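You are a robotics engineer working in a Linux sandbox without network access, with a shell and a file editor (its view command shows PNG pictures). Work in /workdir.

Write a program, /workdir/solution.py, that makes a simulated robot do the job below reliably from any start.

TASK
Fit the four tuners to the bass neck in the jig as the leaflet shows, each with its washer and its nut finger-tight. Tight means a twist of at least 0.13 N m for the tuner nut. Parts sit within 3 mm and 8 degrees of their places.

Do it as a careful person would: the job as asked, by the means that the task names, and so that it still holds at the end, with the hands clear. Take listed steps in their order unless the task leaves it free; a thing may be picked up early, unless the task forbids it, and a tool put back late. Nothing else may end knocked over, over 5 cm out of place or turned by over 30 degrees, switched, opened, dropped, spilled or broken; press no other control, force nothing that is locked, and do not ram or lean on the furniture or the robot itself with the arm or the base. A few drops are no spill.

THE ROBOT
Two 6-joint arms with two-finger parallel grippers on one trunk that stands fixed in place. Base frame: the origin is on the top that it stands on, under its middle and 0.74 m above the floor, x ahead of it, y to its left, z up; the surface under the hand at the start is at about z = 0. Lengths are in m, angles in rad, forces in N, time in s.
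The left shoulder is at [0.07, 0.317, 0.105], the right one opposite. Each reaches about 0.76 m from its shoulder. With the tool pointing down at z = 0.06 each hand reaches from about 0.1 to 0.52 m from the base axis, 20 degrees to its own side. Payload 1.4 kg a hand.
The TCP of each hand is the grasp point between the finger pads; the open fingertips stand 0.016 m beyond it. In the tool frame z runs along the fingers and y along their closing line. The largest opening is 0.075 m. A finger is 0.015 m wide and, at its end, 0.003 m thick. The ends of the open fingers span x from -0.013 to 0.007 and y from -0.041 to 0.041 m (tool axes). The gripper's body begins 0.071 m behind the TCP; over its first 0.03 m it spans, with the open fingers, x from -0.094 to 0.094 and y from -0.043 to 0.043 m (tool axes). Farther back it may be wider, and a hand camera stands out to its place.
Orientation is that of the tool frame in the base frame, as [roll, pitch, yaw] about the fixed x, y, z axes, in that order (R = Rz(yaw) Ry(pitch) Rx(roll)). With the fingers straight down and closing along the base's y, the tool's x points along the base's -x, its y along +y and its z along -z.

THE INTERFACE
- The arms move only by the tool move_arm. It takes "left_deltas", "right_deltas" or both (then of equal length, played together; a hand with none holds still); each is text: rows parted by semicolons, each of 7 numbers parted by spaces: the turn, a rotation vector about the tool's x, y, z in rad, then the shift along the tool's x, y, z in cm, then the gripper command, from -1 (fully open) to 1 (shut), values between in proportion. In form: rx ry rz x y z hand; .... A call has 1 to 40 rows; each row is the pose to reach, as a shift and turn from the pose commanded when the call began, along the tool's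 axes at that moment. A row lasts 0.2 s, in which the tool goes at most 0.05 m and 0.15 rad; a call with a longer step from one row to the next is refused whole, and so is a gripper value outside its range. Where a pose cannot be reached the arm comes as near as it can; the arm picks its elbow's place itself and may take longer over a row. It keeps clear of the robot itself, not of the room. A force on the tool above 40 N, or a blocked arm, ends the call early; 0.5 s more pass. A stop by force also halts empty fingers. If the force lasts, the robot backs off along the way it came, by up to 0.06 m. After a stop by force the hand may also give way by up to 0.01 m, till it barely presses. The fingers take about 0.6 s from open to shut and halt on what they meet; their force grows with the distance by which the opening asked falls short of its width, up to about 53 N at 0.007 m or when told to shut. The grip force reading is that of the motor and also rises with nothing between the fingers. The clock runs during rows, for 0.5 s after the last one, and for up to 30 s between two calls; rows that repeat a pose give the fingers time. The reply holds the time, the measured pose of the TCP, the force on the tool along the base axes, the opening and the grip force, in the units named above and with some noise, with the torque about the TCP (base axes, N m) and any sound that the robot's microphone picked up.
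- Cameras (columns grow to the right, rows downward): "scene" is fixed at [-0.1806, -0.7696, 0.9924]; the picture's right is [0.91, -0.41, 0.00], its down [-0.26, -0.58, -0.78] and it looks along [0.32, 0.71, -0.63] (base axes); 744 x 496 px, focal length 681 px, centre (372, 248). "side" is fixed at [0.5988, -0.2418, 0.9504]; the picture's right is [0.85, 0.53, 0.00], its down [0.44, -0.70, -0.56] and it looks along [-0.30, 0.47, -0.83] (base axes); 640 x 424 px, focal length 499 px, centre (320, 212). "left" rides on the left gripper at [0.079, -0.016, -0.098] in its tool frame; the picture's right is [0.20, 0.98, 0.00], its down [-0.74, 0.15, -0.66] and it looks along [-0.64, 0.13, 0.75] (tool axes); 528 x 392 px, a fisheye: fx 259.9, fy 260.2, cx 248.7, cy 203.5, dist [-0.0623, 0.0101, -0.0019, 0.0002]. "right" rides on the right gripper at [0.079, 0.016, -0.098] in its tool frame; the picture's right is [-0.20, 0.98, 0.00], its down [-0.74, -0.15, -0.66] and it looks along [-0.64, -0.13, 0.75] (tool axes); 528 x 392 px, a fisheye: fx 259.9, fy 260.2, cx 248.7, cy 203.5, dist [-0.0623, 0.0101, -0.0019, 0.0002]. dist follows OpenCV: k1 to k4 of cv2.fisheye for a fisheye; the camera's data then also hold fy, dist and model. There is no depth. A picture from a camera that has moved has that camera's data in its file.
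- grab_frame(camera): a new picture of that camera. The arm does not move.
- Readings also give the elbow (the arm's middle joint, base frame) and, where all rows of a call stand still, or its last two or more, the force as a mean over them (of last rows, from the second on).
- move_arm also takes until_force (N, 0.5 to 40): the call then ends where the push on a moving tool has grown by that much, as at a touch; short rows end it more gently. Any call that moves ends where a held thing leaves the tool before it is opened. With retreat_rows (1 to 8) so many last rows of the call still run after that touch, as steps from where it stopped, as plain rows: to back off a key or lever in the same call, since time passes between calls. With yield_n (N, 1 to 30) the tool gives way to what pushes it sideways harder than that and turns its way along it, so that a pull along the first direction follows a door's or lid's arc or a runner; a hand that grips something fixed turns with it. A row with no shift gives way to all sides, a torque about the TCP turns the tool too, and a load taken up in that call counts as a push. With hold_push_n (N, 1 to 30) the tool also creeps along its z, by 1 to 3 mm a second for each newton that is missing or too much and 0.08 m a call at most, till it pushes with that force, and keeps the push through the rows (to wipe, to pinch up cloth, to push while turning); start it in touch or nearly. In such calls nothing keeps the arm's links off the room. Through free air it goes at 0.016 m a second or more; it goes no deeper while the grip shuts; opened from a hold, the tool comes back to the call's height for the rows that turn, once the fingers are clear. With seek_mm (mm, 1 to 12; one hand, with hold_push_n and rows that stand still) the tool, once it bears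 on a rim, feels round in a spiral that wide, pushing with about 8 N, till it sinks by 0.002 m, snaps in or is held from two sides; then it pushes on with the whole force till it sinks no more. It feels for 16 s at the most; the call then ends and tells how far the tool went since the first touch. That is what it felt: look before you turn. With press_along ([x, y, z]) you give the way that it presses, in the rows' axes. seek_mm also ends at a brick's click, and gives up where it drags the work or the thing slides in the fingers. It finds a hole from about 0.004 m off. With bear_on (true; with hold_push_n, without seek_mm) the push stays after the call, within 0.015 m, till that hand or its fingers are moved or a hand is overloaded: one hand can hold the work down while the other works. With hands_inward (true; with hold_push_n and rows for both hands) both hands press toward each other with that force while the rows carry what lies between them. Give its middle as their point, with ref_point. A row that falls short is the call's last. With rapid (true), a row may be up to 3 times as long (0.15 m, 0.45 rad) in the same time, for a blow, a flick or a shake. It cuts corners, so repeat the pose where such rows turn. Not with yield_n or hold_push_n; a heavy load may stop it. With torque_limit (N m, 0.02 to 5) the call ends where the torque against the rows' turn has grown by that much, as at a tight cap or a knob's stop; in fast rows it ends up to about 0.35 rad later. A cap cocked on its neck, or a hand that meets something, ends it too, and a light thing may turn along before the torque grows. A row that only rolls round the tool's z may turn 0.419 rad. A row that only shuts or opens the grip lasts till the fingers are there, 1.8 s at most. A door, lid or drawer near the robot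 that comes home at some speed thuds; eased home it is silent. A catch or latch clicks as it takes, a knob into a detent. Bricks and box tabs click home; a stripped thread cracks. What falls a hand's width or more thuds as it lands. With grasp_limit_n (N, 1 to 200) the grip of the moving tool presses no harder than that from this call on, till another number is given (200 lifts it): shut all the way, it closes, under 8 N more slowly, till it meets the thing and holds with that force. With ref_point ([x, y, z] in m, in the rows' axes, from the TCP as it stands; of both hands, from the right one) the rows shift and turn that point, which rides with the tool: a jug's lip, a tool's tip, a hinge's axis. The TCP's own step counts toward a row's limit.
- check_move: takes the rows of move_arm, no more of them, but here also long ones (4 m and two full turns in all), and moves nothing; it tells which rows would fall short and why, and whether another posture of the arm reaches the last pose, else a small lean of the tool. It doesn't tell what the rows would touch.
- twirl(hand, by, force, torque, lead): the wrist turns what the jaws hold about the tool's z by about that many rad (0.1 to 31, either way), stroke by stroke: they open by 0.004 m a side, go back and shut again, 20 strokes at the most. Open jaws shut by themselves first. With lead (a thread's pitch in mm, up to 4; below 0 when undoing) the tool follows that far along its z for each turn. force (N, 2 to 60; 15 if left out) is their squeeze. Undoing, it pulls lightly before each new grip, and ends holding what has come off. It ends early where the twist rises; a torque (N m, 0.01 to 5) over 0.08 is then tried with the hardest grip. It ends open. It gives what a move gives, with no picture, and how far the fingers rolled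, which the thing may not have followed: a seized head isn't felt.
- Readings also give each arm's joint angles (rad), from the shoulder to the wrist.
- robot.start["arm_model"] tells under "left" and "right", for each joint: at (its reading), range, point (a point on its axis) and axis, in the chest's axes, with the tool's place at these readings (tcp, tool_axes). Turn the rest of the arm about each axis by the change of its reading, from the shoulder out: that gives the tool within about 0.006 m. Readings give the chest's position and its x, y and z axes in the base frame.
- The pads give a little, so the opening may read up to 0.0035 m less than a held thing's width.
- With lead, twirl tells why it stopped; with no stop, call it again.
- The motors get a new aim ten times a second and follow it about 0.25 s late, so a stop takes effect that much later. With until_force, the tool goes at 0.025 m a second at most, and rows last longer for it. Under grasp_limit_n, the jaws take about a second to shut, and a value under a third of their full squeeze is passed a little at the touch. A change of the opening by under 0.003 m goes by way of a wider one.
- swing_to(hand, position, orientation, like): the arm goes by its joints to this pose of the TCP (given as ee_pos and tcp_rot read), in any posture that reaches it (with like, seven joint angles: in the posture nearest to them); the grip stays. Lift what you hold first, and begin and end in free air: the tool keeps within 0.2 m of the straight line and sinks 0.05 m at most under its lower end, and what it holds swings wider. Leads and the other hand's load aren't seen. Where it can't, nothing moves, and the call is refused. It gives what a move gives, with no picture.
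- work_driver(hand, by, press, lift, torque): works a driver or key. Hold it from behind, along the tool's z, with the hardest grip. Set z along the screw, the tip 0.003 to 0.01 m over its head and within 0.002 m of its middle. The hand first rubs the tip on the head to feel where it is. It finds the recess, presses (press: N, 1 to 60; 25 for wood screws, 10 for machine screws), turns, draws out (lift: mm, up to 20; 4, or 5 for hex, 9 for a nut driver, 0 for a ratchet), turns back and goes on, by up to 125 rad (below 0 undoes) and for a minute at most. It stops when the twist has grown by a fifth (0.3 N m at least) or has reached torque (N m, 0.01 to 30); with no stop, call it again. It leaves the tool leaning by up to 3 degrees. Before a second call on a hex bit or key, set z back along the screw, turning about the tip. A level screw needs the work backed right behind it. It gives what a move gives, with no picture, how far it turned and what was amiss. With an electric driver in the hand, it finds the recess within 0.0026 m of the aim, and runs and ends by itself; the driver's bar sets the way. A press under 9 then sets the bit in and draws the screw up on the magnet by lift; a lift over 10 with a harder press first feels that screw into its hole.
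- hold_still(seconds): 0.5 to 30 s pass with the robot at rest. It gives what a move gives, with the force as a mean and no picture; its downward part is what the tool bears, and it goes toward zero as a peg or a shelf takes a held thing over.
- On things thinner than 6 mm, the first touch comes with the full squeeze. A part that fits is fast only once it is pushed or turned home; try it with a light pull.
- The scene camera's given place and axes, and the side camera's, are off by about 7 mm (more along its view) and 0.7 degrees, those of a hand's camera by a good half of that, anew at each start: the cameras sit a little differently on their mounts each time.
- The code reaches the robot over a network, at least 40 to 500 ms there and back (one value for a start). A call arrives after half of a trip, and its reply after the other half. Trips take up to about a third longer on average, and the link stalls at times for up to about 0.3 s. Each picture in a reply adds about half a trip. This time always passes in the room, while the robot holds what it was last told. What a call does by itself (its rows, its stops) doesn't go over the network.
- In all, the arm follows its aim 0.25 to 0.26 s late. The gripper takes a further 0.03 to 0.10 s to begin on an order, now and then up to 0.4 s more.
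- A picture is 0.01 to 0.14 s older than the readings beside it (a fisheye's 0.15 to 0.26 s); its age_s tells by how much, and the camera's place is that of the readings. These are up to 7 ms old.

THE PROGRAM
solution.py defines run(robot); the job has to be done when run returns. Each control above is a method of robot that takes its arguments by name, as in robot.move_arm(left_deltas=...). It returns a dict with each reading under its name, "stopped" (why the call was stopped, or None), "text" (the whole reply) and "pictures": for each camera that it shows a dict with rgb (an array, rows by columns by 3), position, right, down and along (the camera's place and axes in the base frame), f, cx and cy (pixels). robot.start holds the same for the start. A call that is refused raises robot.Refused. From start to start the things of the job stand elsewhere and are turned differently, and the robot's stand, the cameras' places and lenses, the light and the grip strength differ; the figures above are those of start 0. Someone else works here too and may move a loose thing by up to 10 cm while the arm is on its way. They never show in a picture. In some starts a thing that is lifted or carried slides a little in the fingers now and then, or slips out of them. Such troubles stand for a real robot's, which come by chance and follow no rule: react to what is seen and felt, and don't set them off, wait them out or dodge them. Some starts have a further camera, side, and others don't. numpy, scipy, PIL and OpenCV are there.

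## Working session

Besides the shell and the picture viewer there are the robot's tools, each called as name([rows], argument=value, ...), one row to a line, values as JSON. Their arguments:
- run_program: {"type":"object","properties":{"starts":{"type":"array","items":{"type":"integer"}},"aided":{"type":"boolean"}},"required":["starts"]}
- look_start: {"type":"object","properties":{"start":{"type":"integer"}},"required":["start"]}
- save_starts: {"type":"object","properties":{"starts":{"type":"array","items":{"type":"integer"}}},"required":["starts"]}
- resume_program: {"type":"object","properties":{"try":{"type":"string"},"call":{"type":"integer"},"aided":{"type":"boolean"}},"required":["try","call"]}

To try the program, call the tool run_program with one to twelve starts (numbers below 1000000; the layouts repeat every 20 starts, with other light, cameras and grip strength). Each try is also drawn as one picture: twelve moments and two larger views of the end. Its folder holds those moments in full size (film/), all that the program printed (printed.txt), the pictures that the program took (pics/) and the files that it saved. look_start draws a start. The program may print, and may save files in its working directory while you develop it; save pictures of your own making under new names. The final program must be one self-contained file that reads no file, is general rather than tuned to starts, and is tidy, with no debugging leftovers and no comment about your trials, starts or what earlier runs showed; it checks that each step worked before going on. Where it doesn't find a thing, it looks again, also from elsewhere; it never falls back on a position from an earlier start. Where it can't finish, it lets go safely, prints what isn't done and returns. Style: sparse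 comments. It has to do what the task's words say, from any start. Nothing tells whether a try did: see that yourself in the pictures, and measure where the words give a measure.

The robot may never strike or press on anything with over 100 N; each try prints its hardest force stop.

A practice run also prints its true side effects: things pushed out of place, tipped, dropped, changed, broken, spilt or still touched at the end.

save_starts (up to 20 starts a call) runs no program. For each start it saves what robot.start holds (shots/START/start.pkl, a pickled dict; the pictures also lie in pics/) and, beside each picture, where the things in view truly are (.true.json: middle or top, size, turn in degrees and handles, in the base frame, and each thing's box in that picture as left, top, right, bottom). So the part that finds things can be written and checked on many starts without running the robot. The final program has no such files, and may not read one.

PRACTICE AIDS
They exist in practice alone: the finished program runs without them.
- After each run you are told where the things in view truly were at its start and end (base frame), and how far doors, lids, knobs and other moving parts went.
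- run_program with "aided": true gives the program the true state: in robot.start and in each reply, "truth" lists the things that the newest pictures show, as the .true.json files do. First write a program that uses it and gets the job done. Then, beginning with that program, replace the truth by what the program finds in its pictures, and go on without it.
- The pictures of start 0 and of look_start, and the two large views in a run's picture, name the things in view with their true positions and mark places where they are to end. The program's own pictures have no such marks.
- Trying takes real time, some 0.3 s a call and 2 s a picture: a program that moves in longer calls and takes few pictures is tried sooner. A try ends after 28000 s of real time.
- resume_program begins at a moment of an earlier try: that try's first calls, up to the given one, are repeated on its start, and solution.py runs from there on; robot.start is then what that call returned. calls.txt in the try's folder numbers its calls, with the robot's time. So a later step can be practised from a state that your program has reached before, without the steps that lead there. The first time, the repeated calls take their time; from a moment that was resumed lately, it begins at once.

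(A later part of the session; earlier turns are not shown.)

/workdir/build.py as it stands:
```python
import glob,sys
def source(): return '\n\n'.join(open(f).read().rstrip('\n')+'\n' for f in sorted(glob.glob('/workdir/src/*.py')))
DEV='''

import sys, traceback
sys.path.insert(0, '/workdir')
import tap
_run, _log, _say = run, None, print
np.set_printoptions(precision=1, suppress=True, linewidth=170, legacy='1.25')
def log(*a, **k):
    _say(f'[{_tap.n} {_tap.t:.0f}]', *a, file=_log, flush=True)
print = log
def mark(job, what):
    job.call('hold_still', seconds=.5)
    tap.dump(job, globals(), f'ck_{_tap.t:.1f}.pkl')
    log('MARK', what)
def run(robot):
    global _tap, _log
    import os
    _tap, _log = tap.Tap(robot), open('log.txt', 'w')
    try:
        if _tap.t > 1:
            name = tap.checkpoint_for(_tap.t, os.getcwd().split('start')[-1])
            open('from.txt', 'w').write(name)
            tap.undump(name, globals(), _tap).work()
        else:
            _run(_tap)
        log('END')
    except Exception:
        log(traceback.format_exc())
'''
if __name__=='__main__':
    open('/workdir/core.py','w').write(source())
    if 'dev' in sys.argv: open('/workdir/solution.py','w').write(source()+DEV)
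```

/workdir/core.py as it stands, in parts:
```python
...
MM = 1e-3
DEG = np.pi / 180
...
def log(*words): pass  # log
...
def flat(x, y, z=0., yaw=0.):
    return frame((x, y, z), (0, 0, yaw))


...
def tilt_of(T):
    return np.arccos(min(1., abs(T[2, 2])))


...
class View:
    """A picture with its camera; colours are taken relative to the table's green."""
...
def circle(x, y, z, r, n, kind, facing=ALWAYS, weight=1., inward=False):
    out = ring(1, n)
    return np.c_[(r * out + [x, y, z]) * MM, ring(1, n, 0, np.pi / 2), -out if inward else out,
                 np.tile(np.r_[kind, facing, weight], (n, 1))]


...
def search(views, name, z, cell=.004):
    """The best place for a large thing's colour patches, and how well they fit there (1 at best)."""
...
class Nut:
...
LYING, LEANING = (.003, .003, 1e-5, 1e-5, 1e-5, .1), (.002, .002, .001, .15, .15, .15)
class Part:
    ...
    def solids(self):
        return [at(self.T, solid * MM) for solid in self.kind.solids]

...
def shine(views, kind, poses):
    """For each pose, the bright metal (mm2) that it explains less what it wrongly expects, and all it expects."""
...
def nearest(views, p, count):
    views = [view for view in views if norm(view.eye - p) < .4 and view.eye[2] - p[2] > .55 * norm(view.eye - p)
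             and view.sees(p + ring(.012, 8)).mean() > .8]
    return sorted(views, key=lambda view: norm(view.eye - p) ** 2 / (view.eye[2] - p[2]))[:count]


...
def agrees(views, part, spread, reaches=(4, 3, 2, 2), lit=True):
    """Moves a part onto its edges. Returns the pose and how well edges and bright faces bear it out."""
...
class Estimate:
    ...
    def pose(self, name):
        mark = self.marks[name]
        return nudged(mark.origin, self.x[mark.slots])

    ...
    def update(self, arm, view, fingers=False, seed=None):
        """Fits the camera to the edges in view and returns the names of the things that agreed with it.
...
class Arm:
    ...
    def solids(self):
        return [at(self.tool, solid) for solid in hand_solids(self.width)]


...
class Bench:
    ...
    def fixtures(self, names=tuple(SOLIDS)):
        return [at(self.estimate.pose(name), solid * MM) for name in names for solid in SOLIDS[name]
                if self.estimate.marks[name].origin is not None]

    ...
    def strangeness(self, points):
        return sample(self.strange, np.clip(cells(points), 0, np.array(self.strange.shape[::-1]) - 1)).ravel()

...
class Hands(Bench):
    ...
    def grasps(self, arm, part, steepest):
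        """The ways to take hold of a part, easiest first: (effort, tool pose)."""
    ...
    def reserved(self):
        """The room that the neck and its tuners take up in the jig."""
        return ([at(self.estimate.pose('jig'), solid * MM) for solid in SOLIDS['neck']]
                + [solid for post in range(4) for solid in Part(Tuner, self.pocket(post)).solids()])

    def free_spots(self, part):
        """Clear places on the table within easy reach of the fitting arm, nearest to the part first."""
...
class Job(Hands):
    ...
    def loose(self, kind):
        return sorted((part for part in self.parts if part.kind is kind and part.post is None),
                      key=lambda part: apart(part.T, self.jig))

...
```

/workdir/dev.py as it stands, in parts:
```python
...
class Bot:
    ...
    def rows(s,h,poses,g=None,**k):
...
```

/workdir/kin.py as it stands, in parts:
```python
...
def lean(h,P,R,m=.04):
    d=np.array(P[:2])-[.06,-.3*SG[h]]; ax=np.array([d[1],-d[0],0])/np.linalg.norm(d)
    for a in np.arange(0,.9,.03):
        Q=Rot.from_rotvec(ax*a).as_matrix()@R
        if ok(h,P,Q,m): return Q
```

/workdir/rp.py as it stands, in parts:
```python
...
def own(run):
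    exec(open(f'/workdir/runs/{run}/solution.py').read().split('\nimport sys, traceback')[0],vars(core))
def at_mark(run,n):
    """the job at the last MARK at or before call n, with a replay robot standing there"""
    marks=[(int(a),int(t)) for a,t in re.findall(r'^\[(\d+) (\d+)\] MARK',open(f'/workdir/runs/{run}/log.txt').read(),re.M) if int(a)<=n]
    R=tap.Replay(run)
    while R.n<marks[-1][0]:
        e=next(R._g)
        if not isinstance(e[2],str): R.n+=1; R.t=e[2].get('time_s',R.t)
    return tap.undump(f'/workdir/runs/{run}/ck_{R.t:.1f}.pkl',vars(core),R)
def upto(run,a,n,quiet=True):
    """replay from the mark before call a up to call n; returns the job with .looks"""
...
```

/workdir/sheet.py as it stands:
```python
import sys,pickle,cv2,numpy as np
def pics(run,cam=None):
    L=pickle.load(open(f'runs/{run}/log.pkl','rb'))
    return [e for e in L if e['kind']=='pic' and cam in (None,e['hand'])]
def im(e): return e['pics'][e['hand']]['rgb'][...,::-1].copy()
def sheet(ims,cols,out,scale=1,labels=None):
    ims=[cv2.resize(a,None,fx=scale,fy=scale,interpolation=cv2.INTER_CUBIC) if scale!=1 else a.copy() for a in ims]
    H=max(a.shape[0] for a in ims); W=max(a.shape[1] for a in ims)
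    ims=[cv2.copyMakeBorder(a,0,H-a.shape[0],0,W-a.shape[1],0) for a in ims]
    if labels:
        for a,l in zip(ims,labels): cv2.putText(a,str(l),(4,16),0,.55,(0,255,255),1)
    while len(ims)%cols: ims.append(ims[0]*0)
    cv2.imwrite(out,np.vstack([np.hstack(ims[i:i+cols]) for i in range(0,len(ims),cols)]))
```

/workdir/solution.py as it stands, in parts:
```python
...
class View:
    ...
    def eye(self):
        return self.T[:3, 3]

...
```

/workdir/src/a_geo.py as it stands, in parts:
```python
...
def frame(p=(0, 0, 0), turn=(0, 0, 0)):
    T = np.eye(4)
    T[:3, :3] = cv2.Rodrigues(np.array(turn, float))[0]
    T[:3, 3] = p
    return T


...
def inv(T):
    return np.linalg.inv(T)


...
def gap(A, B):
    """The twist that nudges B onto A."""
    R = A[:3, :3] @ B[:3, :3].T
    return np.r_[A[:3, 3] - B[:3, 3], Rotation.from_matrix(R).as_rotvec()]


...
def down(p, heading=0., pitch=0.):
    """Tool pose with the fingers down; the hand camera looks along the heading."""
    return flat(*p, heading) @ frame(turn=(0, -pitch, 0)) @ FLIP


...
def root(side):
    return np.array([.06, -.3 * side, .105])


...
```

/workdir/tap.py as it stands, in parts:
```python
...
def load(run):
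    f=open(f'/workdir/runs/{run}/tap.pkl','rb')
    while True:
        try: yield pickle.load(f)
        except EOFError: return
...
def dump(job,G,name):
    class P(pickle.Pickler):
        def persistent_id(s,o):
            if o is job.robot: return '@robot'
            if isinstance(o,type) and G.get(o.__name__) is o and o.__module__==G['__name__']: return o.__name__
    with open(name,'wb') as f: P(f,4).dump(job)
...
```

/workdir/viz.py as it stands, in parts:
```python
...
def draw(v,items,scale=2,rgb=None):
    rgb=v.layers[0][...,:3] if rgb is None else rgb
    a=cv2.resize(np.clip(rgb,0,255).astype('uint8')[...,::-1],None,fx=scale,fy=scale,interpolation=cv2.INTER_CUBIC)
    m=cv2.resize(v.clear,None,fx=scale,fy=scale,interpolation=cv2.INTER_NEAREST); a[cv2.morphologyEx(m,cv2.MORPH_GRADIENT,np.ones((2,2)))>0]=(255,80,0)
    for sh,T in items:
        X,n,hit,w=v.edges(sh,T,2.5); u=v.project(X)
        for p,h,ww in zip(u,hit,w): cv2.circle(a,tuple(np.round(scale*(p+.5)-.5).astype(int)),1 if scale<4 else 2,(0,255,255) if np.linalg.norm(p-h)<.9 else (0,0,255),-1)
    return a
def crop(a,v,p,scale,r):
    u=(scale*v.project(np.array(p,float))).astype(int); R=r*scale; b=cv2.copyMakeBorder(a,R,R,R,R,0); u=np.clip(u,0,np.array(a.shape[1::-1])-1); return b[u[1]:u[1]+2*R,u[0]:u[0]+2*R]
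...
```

View /workdir/v/a.png

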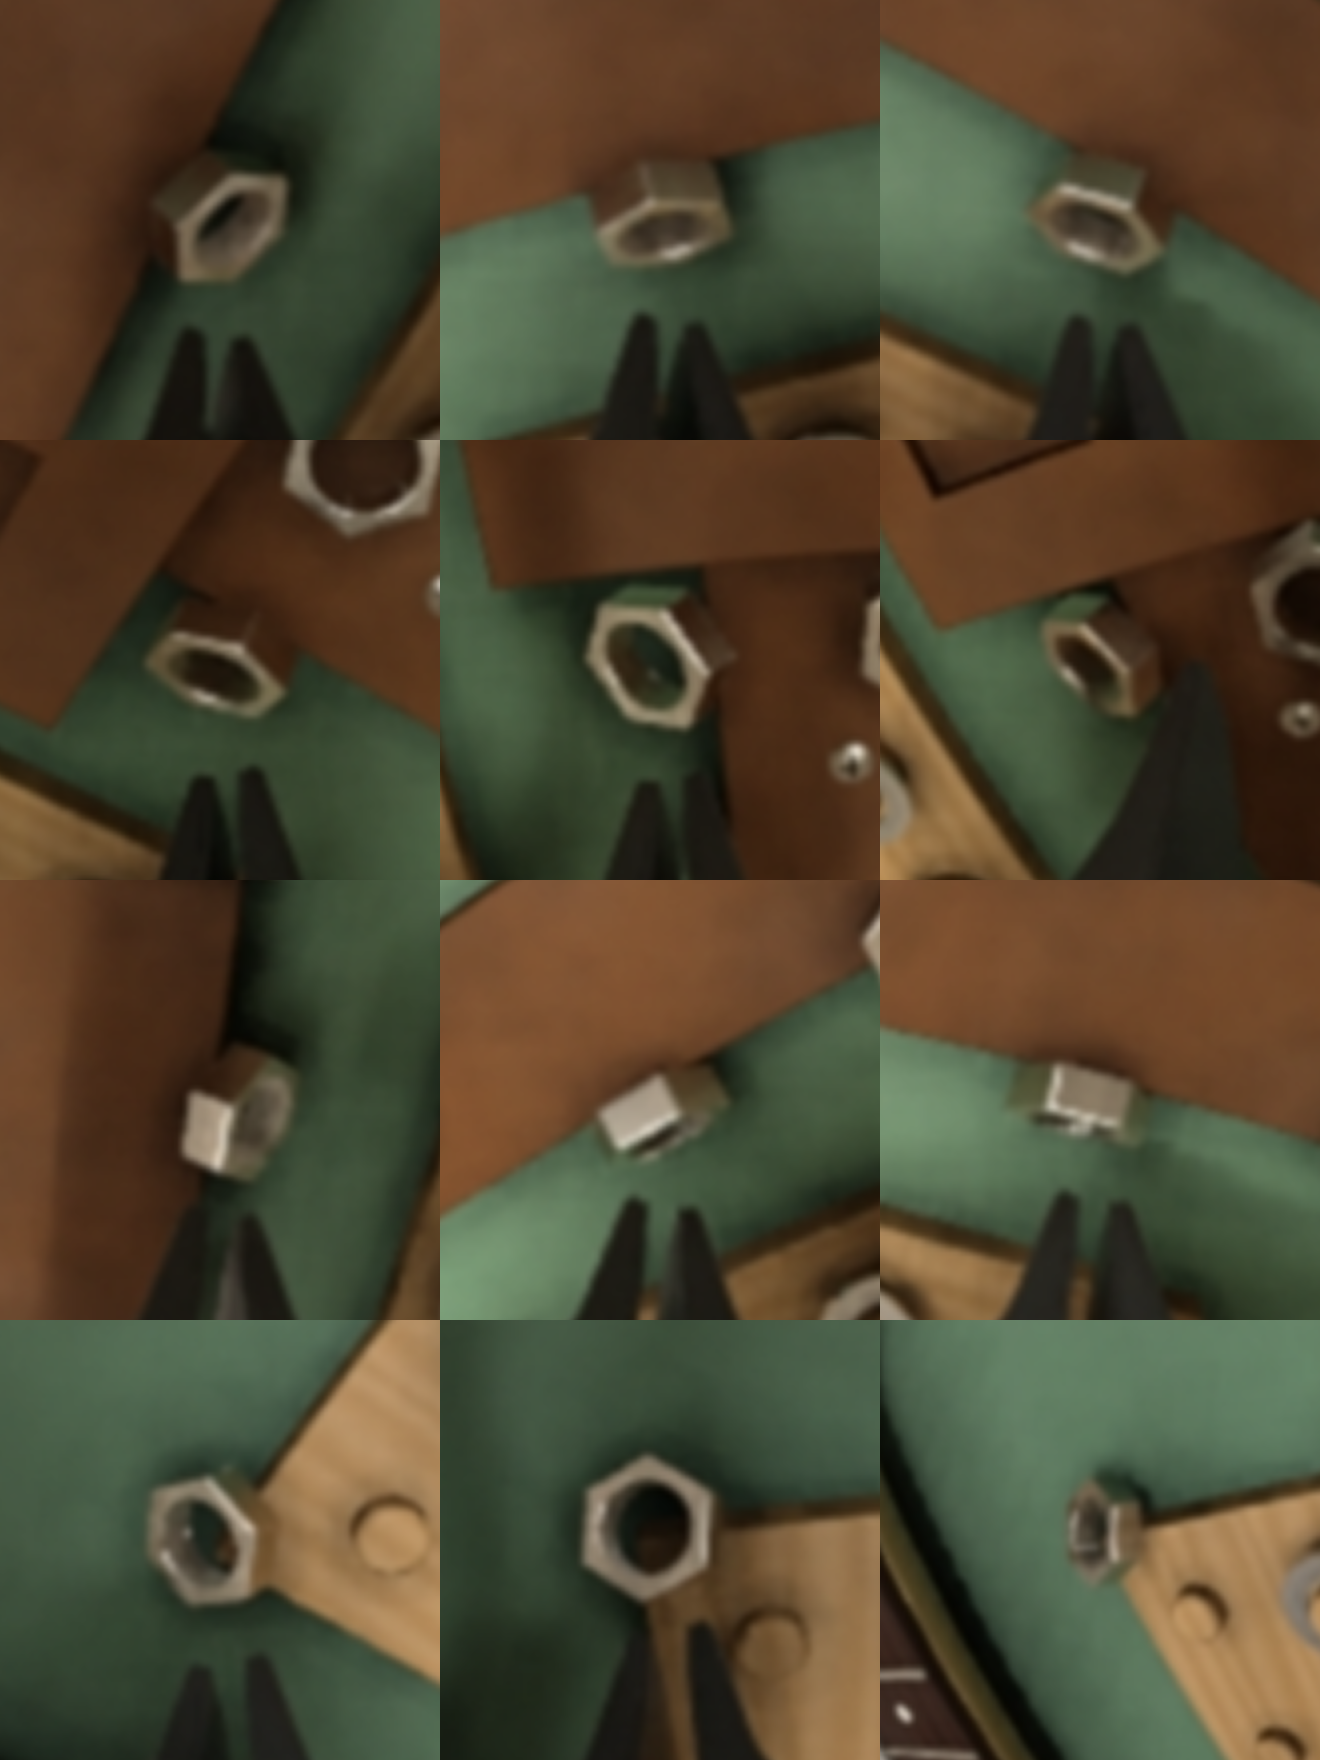

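```bash
cd /workdir; cat > tmp/a.py <<'E'
import sys; sys.path.insert(0,'/workdir')
from rp import *
import pickle
own('017_start20')
cases=[]
for s in (20,21,23,24,26):
    run=f'017_start{s}'
    ins=[(int(n),np.array(p.split(),float)*MM) for n,p in re.findall(r'^\[(\d+) \d+\] inspect \[(.*)\]',open(f'runs/{run}/log.txt').read(),re.M)]
    b=upto(run,ins[0][0],ins[-1][0]+7)
    for n,p in ins:
        V=[v for v in b.looks if n<v.n][:3]
        for v in V: v.arm=None
        cases.append((run,n,p,V,{k:b.estimate.pose(k) for k in b.estimate.marks}))
tap.dump.__globals__
class J: robot=object()
j=J(); j.cases=cases
pickle.dump([(r,n,p,[vars(v) for v in V],P) for r,n,p,V,P in cases],open('tmp/lean.pkl','wb'))
print(len(cases))
E
sed -i 's/v.arm=None/v.arm=None; v.parts=[(q.kind.name,q.T) for q in v.parts]/' tmp/a.py; python tmp/a.py
cat > tmp/ln2.py <<'E'
import sys; sys.path.insert(0,'/workdir')
from viz import *
import core,time
np.set_printoptions(precision=1,suppress=True,linewidth=190)
def mk(d): v=View.__new__(View); v.__dict__.update(d); return v
ims=[]
for run,n,spot,V,P in pickle.load(open('/workdir/tmp/lean.pkl','rb')):
    V=[mk(d) for d in V]; views=nearest(V,spot,3); out=[]; bestf=(0,None)
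    for guesses in Nut.guesses:
        poses = flat(*spot[:2], 0) @ np.array(guesses)
        if not views: break
        for step, reach in ((.003, .009), (.001, .002)):
            shifts = np.mgrid[-reach:reach + 1e-6:step, -reach:reach + 1e-6:step].reshape(2, -1).T
            poses = np.repeat(poses, len(shifts), 0)
            poses[:, :2, 3] += np.tile(shifts, (len(poses) // len(shifts), 1))
            gain = shine(views, Nut, poses)[0]
            poses = poses[np.argsort(-gain)[:12]]
        part=Part(Nut,poses[0]); T,ag=agrees(views,part,LEANING if part.leans else LYING,lit=False)
        g,t=shine(views,Nut,T[None]); out.append(f'{gain.max():.0f}/{ag:.2f}/{g[0]:.0f}of{t[0]:.0f}/{tilt_of(T)/DEG:.0f}')
        if gain.max()*(.2+ag)>bestf[0]: bestf=(gain.max()*(.2+ag),T)
    print(run,n,spot/MM,len(views),*out)
    for v in V[1:2]:
        ims.append(crop(draw(v,[(Nut.shape,bestf[1])] if bestf[1] is not None else [],4),v,spot,4,35))
        m=(np.dstack([v.metal]*3)*255); ims.append(crop(draw(v,[],4,m),v,spot,4,35))
sheet(ims,6,'v/a.png')
E
python build.py; python tmp/ln2.py
```

```text
10
017_start20 26 [278. 184.  11.] 3 -21/0.27/-25of146/0 35/0.75/31of65/34 44/0.09/36of67/45 42/0.12/39of88/61 50/0.22/33of123/84
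017_start20 32 [250. 144.  11.] 3 -89/0.13/-88of129/0 -52/0.23/-36of48/40 15/0.04/2of66/43 15/0.08/7of49/58 5/0.13/0of72/84
017_start20 38 [242. 394.  11.] 3 -88/0.16/-86of129/0 -54/0.23/-50of95/32 17/0.05/5of65/43 16/0.06/6of40/58 9/0.08/-8of68/87
017_start20 44 [ 550. -236.   11.] 3 142/0.20/140of142/0 155/0.20/154of155/25 150/0.16/135of135/40 128/0.07/128of128/60 118/0.40/89of89/88
017_start21 27 [300. 116.  11.] 3 -30/0.21/-33of137/0 7/0.34/15of102/30 70/0.17/47of83/46 81/0.13/74of111/60 69/0.20/68of70/89
017_start21 33 [330.   0.  11.] 3 74/0.29/72of144/0 113/0.29/112of144/28 96/0.23/101of132/43 104/0.18/87of107/57 105/0.22/98of111/89
017_start23 27 [286. 130.  11.] 3 -45/0.23/-46of144/0 -6/0.25/-7of109/31 67/0.11/67of67/45 72/0.33/73of73/62 69/0.25/13of68/88
017_start23 33 [286.  20.  11.] 3 11/0.38/9of144/0 88/0.93/86of104/31 34/0.88/86of103/32 40/0.36/34of108/59 35/0.18/-18of117/88
017_start24 27 [282. -22.  11.] 3 60/0.32/56of144/0 104/0.82/107of125/33 81/0.67/104of125/35 60/0.26/54of112/62 74/0.23/47of121/88
017_start26 27 [280. -76.  11.] 3 -14/0.34/-12of142/0 65/0.91/55of67/33 39/0.92/38of38/34 31/0.02/26of47/60 18/0.28/-3of89/90
```

View /workdir/v/a.png

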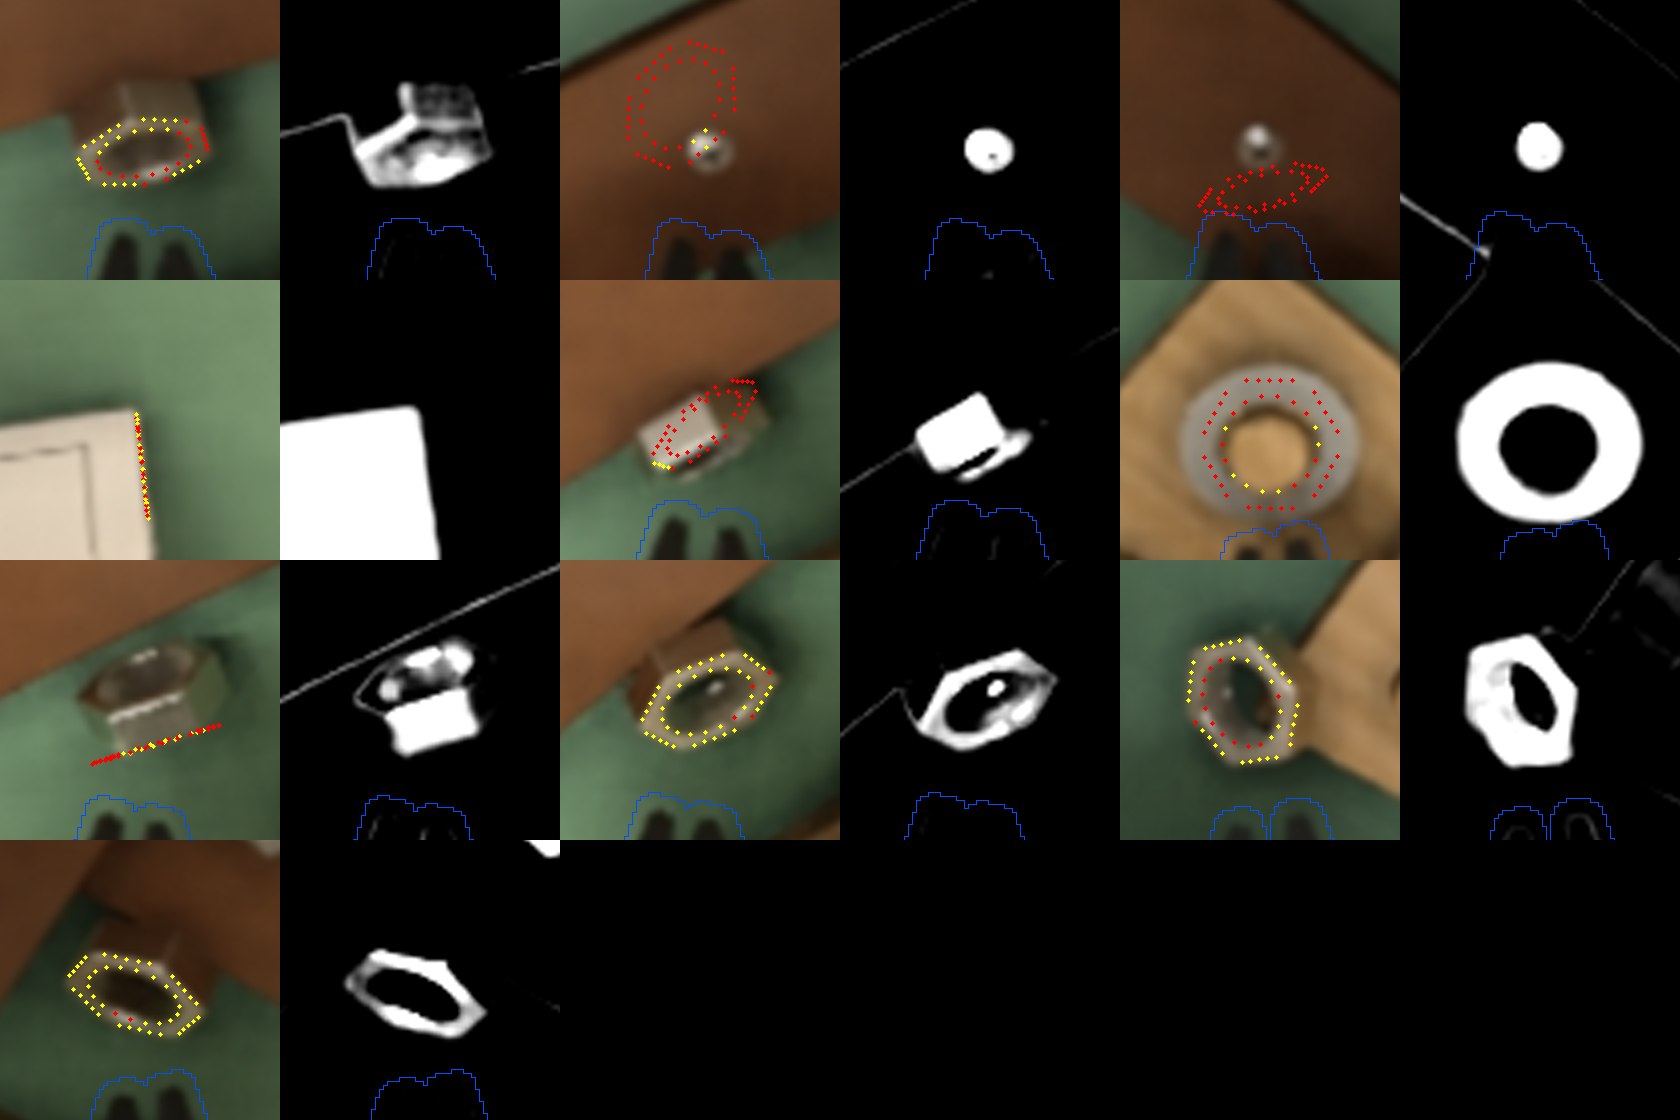

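```bash
cd /workdir; cat > tmp/map.py <<'E'
"""plan view of a job's beliefs"""
import sys; sys.path.insert(0,'/workdir')
from rp import *
def plan(b,extra=()):
    S=1000; W,H=1200,700
    def px(p): p=np.atleast_2d(p); return np.c_[(.74-p[:,1])*S,(.66-p[:,0])*S].round().astype(np.int32)
    a=np.zeros((H,W,3),'u1'); y,x=np.meshgrid(.74-np.arange(W)/S,.66-np.arange(H)/S)
    st=b.strangeness(np.dstack([x,y,0*x])).reshape(H,W); a[:]=(90,140,90); a[st>-.045]=(70,110,70); a[st>0]=(60,60,60)
    for s in b.reserved(): cv2.polylines(a,[cv2.convexHull(px(s))],True,(200,200,0),1)
    for s in b.fixtures(): cv2.fillConvexPoly(a,cv2.convexHull(px(s)),(40,80,140)); cv2.polylines(a,[cv2.convexHull(px(s))],True,(0,0,0),1)
    for s in b.solids(): cv2.fillConvexPoly(a,cv2.convexHull(px(s)),(230,230,230))
    for arm in b.arms:
        for r in (.06,.2,.41): cv2.circle(a,tuple(px(arm.foot)[0].tolist()),int(r*S),(0,200,255) if arm is b.fitter else (200,100,100),1)
    for p in extra: cv2.circle(a,tuple(px(p)[0].tolist()),2,(0,0,255),-1)
    return a
if __name__=='__main__':
    b=at_mark(sys.argv[1],int(sys.argv[2])); t=b.loose(Tuner)
    for p in t:
        print(p.T[:3,3]/MM,[(arm.name,[round(e,2) for e,T in b.grasps(arm,p,40)[:3]]) for arm in b.arms])
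    sp=b.free_spots(t[0]); print(len(sp))
    cv2.imwrite('v/a.png',plan(b,sp))
E
python tmp/map.py 017_start24 128; ls runs/017_start24 | grep -v ck_; ls runs/017_start24/film | head -3
```

```text
[247.  310.3  -0. ] [('right', []), ('left', [0.0, 0.0, 0.0])]
[296.  389.1  -0. ] [('right', []), ('left', [0.0, 0.0, 0.0])]
57
calls.txt
film
film.png
log.txt
pics
printed.txt
solution.py
tap.pkl
00_0s.png
01_19s.png
02_42s.png
```

View /workdir/v/a.png

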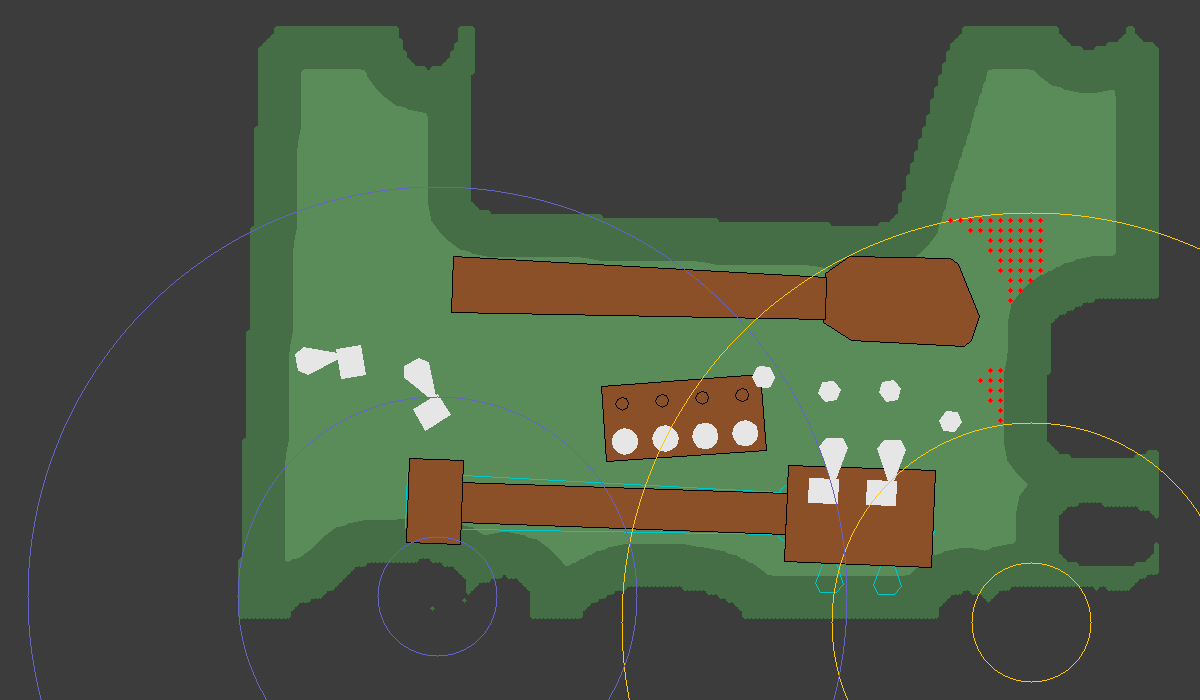

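```bash
cd /workdir; python - <<'E'
import cv2,glob
from sheet import sheet
ims=[]
for s in range(20):
    f=glob.glob(f'shots/{s}/pics/*scene.png')[0]; a=cv2.imread(f)[40:400,60:660].copy(); cv2.putText(a,str(s),(4,24),0,.9,(0,255,255),2); ims.append(cv2.resize(a,(480,288)))
sheet(ims,4,'v/a.png')
E
```

```text
(no output)
```

View /workdir/v/a.png

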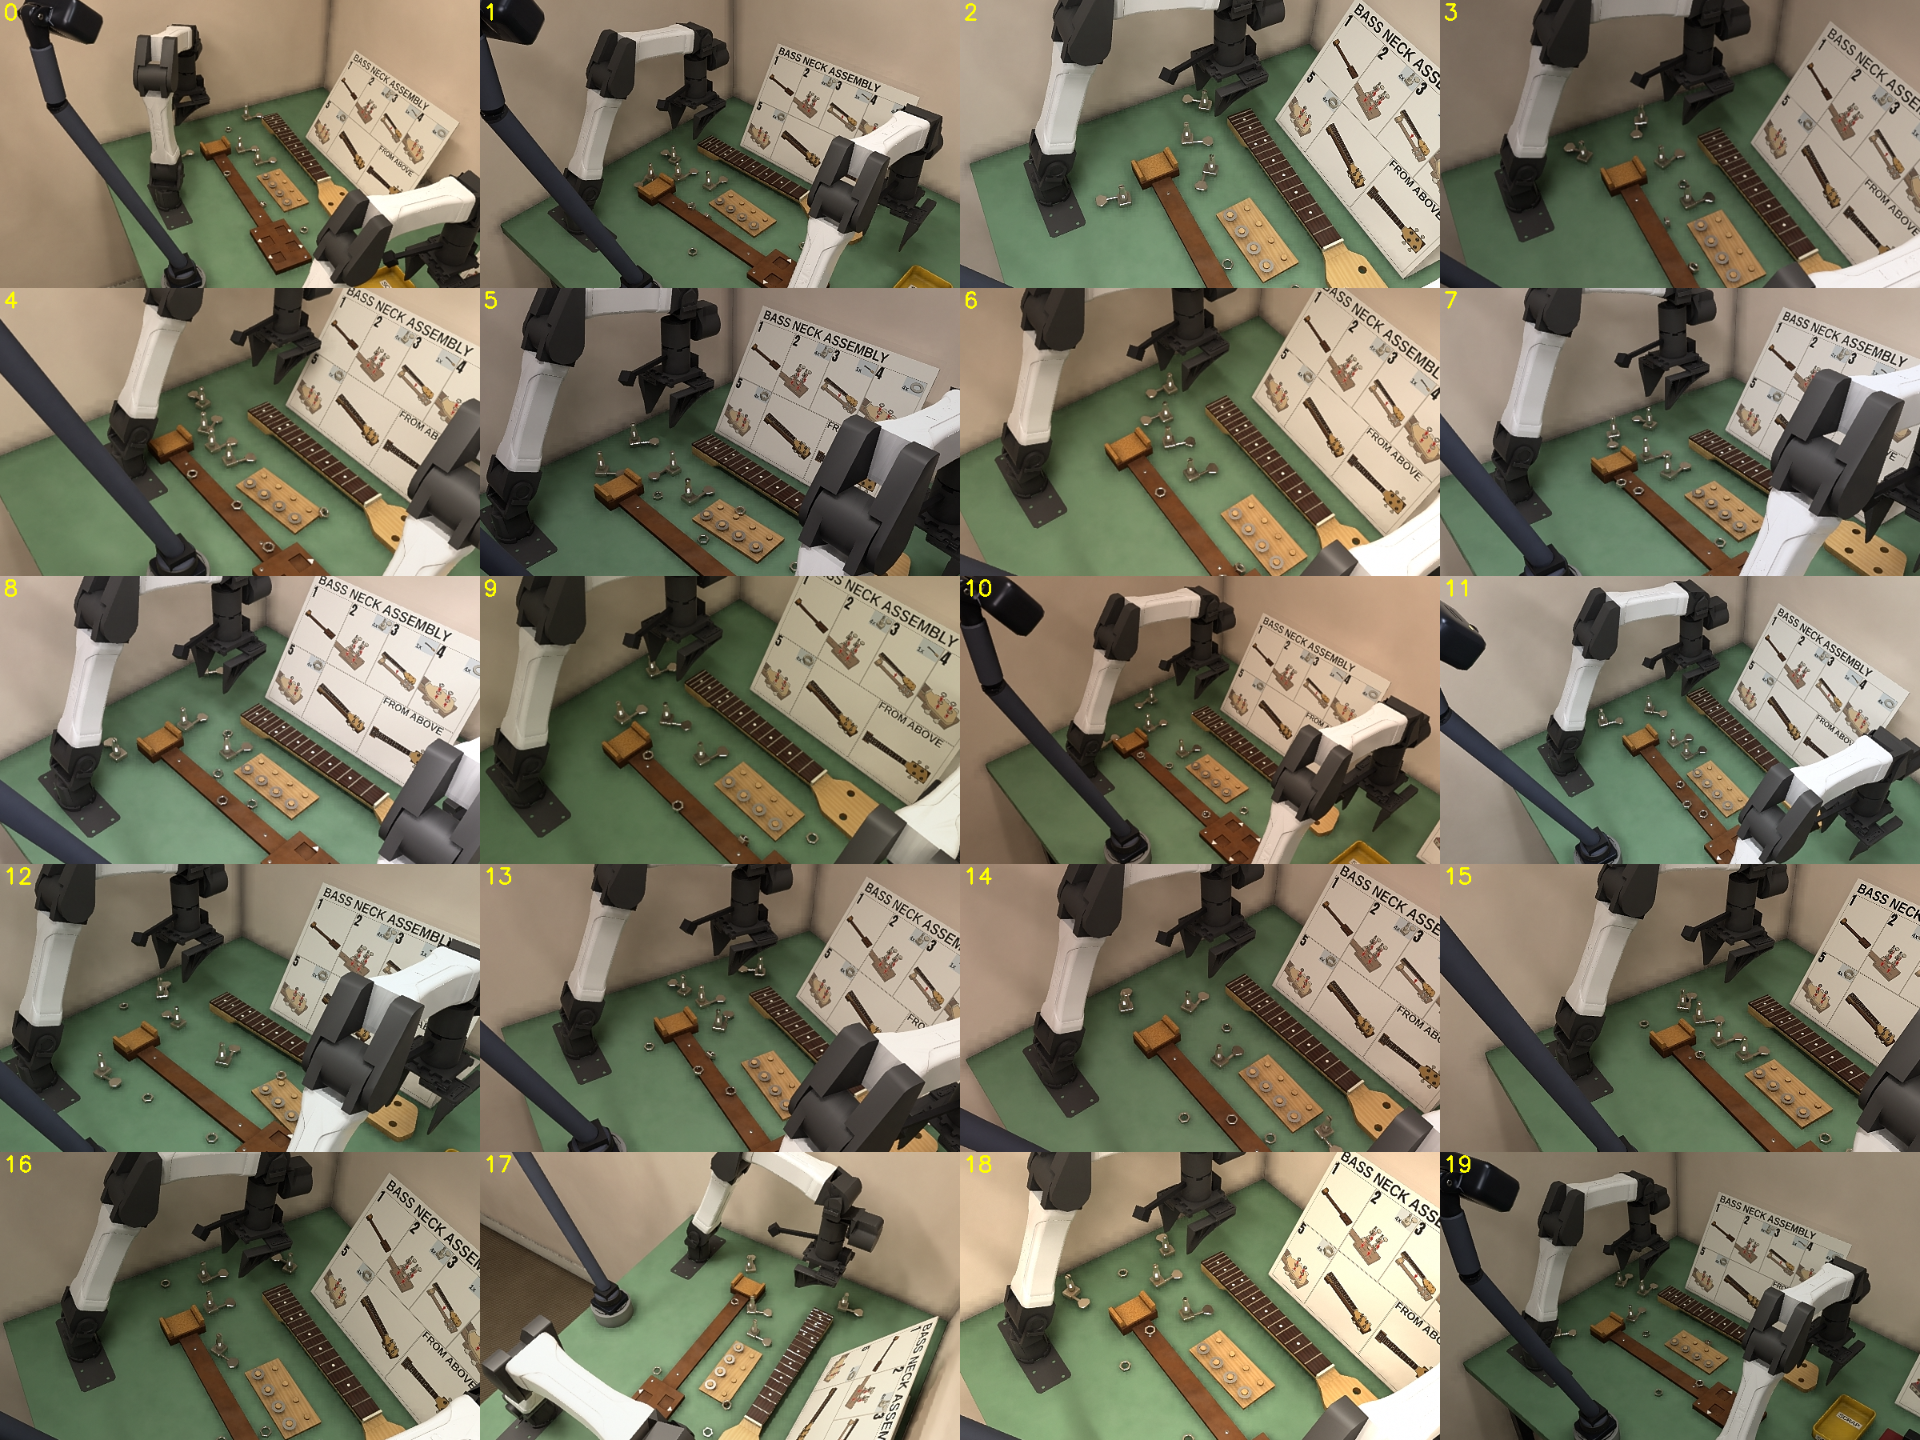

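```bash
cd /workdir; cp solution.py tmp/solution_017.py; python - <<'E'
src=open('src/a_geo.py').read()
open('solution.py','w').write(src+'''
import pickle
def run(robot):
    s=robot.start; out=[]
    for name,side in (('right',1),('left',-1)):
        T0=frame(s[name+'_ee_pos'],Rotation.from_euler('xyz',s[name+'_tcp_rot']).as_rotvec())
        for yaw in ((0,.8,1.4) if side>0 else (0,-.8)):
            for h in range(-110,111,22):
                for z in (.016,.04,.07,.11,.16):
                    rs=np.arange(.24,.069,-.01); Ts=[down(root(side)*[1,1,0]+[r*np.cos(yaw),r*np.sin(yaw),z],yaw+h*DEG) for r in rs]
                    st=[gap(inv(T0)@T,np.eye(4)) for T in Ts]
                    text=';'.join(' '.join(f'{x:.5f}' for x in (*g[3:],*100*g[:3],0)) for g in st)
                    try: r=robot.check_move(**{name+'_deltas':text})['text']
                    except robot.Refused as e: r='REFUSED '+str(e)
                    out.append((name,yaw,h,z,r))
    pickle.dump(out,open('probe.pkl','wb'))
''')
E
```

```text
(no output)
```

run_program(starts=[5])

```text
start 5: the program ran to its end; ended at 80 s after 275 calls; force stops 0; side effects: none; picture: runs/018_start5/film.png
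truly, at the start (base frame, m): bass neck middle [0.478, 0.0, 0.016], turned -90.0 degrees; bass tuner middle [0.398, 0.365, 0.027], turned -123.0 degrees; tuner washer middle [0.334, 0.079, 0.016], turned 94.0 degrees; bass tuner middle [0.361, 0.244, 0.027], turned 90.0 degrees; tuner washer middle [0.337, 0.039, 0.016], turned 94.0 degrees; bass tuner middle [0.282, 0.32, 0.027], turned -136.0 degrees; tuner washer middle [0.34, -0.001, 0.016], turned 94.0 degrees; bass tuner middle [0.368, 0.142, 0.027], turned -89.0 degrees; tuner washer middle [0.343, -0.04, 0.016], turned 94.0 degrees; tuner nut middle [0.366, -0.113, 0.004], turned -74.0 degrees; tuner nut middle [0.295, 0.044, 0.004], turned 52.0 degrees; tuner nut middle [0.391, 0.048, 0.012], turned 161.0 degrees; tuner nut middle [0.309, 0.197, 0.004], turned 85.0 degrees; scrap tray middle [0.392, -0.395, 0.016], turned -90.0 degrees; blown tube middle [0.247, -0.405, 0.052], turned -90.0 degrees; tube rest middle [0.247, -0.405, 0.01], turned -90.0 degrees
truly, at the end (base frame, m): bass neck middle [0.478, 0.0, 0.016], turned -90.0 degrees; bass tuner middle [0.398, 0.365, 0.027], turned -123.0 degrees; tuner washer middle [0.334, 0.079, 0.016], turned 94.0 degrees; bass tuner middle [0.361, 0.244, 0.027], turned 90.0 degrees; tuner washer middle [0.337, 0.039, 0.016], turned 94.0 degrees; bass tuner middle [0.282, 0.32, 0.027], turned -136.0 degrees; tuner washer middle [0.34, -0.001, 0.016], turned 94.0 degrees; bass tuner middle [0.368, 0.142, 0.027], turned -89.0 degrees; tuner washer middle [0.343, -0.04, 0.016], turned 94.0 degrees; tuner nut middle [0.366, -0.113, 0.004], turned -74.0 degrees; tuner nut middle [0.295, 0.044, 0.004], turned 52.0 degrees; tuner nut middle [0.391, 0.048, 0.012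], turned 161.0 degrees; tuner nut middle [0.309, 0.197, 0.004], turned 85.0 degrees; scrap tray middle [0.392, -0.395, 0.016], turned -90.0 degrees; blown tube middle [0.247, -0.405, 0.052], turned -90.0 degrees; tube rest middle [0.247, -0.405, 0.01], turned -90.0 degrees
```

```bash
cd /workdir; python - <<'E'
import pickle
P=pickle.load(open('runs/018_start5/probe.pkl','rb'))
for k in (0,27,28,60,140,200): print(P[k][:4],P[k][4][:900],'\n')
E
```

```text
('right', 0, -110, 0.016) right hand would fall short: row 12, 13, 14, 15, 16, 17, 18 (row 12: the arm would meet the robot's body; short by 0.009 m and 0.0 rad; no clear posture reaches the last pose from here) 

('right', 0, 0, 0.07) right hand would fall short: row 12, 13, 14, 15, 16, 17, 18 (row 12: the arm would meet the robot's body; short by 0.006 m and 0.0 rad; no clear posture reaches the last pose from here; it does with the tool turned by [-0.524, 0.0, 0.0] rad about the base axes) 

('right', 0, 0, 0.11) right hand would fall short: row 16, 17, 18 (row 16: the arm would meet the robot's body; short by 0.005 m and 0.0 rad; no clear posture reaches the last pose from here; it does with the tool turned by [-0.262, 0.0, 0.0] rad about the base axes) 

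('right', 0.8, -88, 0.016) right hand would fall short: row 13, 14, 15, 16, 17, 18 (row 13: the arm would meet the robot's body; short by 0.01 m and 0.0 rad; no clear posture reaches the last pose from here) 

('right', 1.4, 22, 0.016) right hand would fall short: row 1, 2, 3, 4, 5, 6, 7, 8, 9, 10, 11, 12, 13, 14, 15, 16, 17, 18 (row 1: the arm would meet the robot's body; short by 0.012 m and 0.052 rad; no clear posture reaches the last pose from here) 

('left', 0, 44, 0.016) left hand would fall short: row 16, 17, 18 (row 16: the arm would meet the robot's body; short by 0.007 m and 0.0 rad; no clear posture reaches the last pose from here; it does with the tool turned by [-0.367, 0.384, 0.0] rad about the base axes) 
```

```bash
cd /workdir; python - <<'E'
import pickle,re,numpy as np,collections
P=pickle.load(open('runs/018_start5/probe.pkl','rb'))
rs=np.arange(.24,.069,-.01); D=collections.defaultdict(dict); why=collections.Counter()
for name,yaw,h,z,t in P:
    m=re.search(r'short: row ([\d, ]+) \(row \d+: (.*?);',t)
    if m: rows=[int(a) for a in m[1].split(',')]; why[m[2]]+=1; v=f"{rs[rows[0]-1]*100:.0f}"+('' if 'body' in m[2] else '*')
    else: v='-'
    D[name,yaw].setdefault(z,[]).append(v)
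print(why)
for k,d in D.items():
    print(k,list(range(-110,111,22)))
    for z,v in d.items(): print(f'   {z:5}',*(f'{a:>4}' for a in v))
E
```

```text
Counter({"the arm would meet the robot's body": 216, 'joint 4 at its end (1 is at the shoulder)': 54, 'joint 6 at its end (1 is at the shoulder)': 5})
('right', 0) [-110, -88, -66, -44, -22, 0, 22, 44, 66, 88, 110]
   0.016   13   12   11    9   12   16   16   12   11   12   13
    0.04   13   12   12    9    9   15   15   11   12   12   13
    0.07   13   12   11    9    7   13   13   10   11   12   13
    0.11   11   10   10    9    7    9    8    9   10   10   11
    0.16  17*  15*  13*  12*  12*  11*  12*  12*  13*  15*  17*
('right', 0.8) [-110, -88, -66, -44, -22, 0, 22, 44, 66, 88, 110]
   0.016   13   12   11    9   11   16   16   13   13   14   16
    0.04   13   12   12    9    9   15   15   12   12   13   13
    0.07   13   12   11    9    8   13   13   11   11   12   13
    0.11   11   10   10    9    7    9    8    9   10   10   11
    0.16  17*  15*  13*  12*  12*  11*  11*  12*  13*  15*  17*
('right', 1.4) [-110, -88, -66, -44, -22, 0, 22, 44, 66, 88, 110]
   0.016   16   16   15   12   12   16   24   24   24   24  24*
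    0.04   15   15   14   12    9   15   24   24   15   24  24*
    0.07   15   15   14   12    9   13   13   14   15   15  24*
    0.11   11   10   10    9    7    9    8    9   10   10  24*
    0.16  16*  15*  13*  12*  11*  11*  12*  12*  13*  15*  24*
('left', 0) [-110, -88, -66, -44, -22, 0, 22, 44, 66, 88, 110]
   0.016   13   12   11   12   16   16   12    9   11   12   13
    0.04   13   12   12   11   15   15    9    9   12   12   13
    0.07   13   12   11   10   13   13    7    9   11   12   13
    0.11   11   10   10    9    8    9    7    9   10   10   11
    0.16  16*  15*  13*  12*  11*  11*  11*  12*  13*  15*  16*
('left', -0.8) [-110, -88, -66, -44, -22, 0, 22, 44, 66, 88, 110]
   0.016   16   14   13   13   16   16   12    9   11   12   13
    0.04   13   13   12   12   15   15    9    9   12   12   13
    0.07   13   12   11   11   13   13    8    9   11   12   13
    0.11   11   10   10    9    8    9    7    9   10   10   11
    0.16  16*  15*  13*  12*  11*  11*  12*  12*  13*  15*  16*
```

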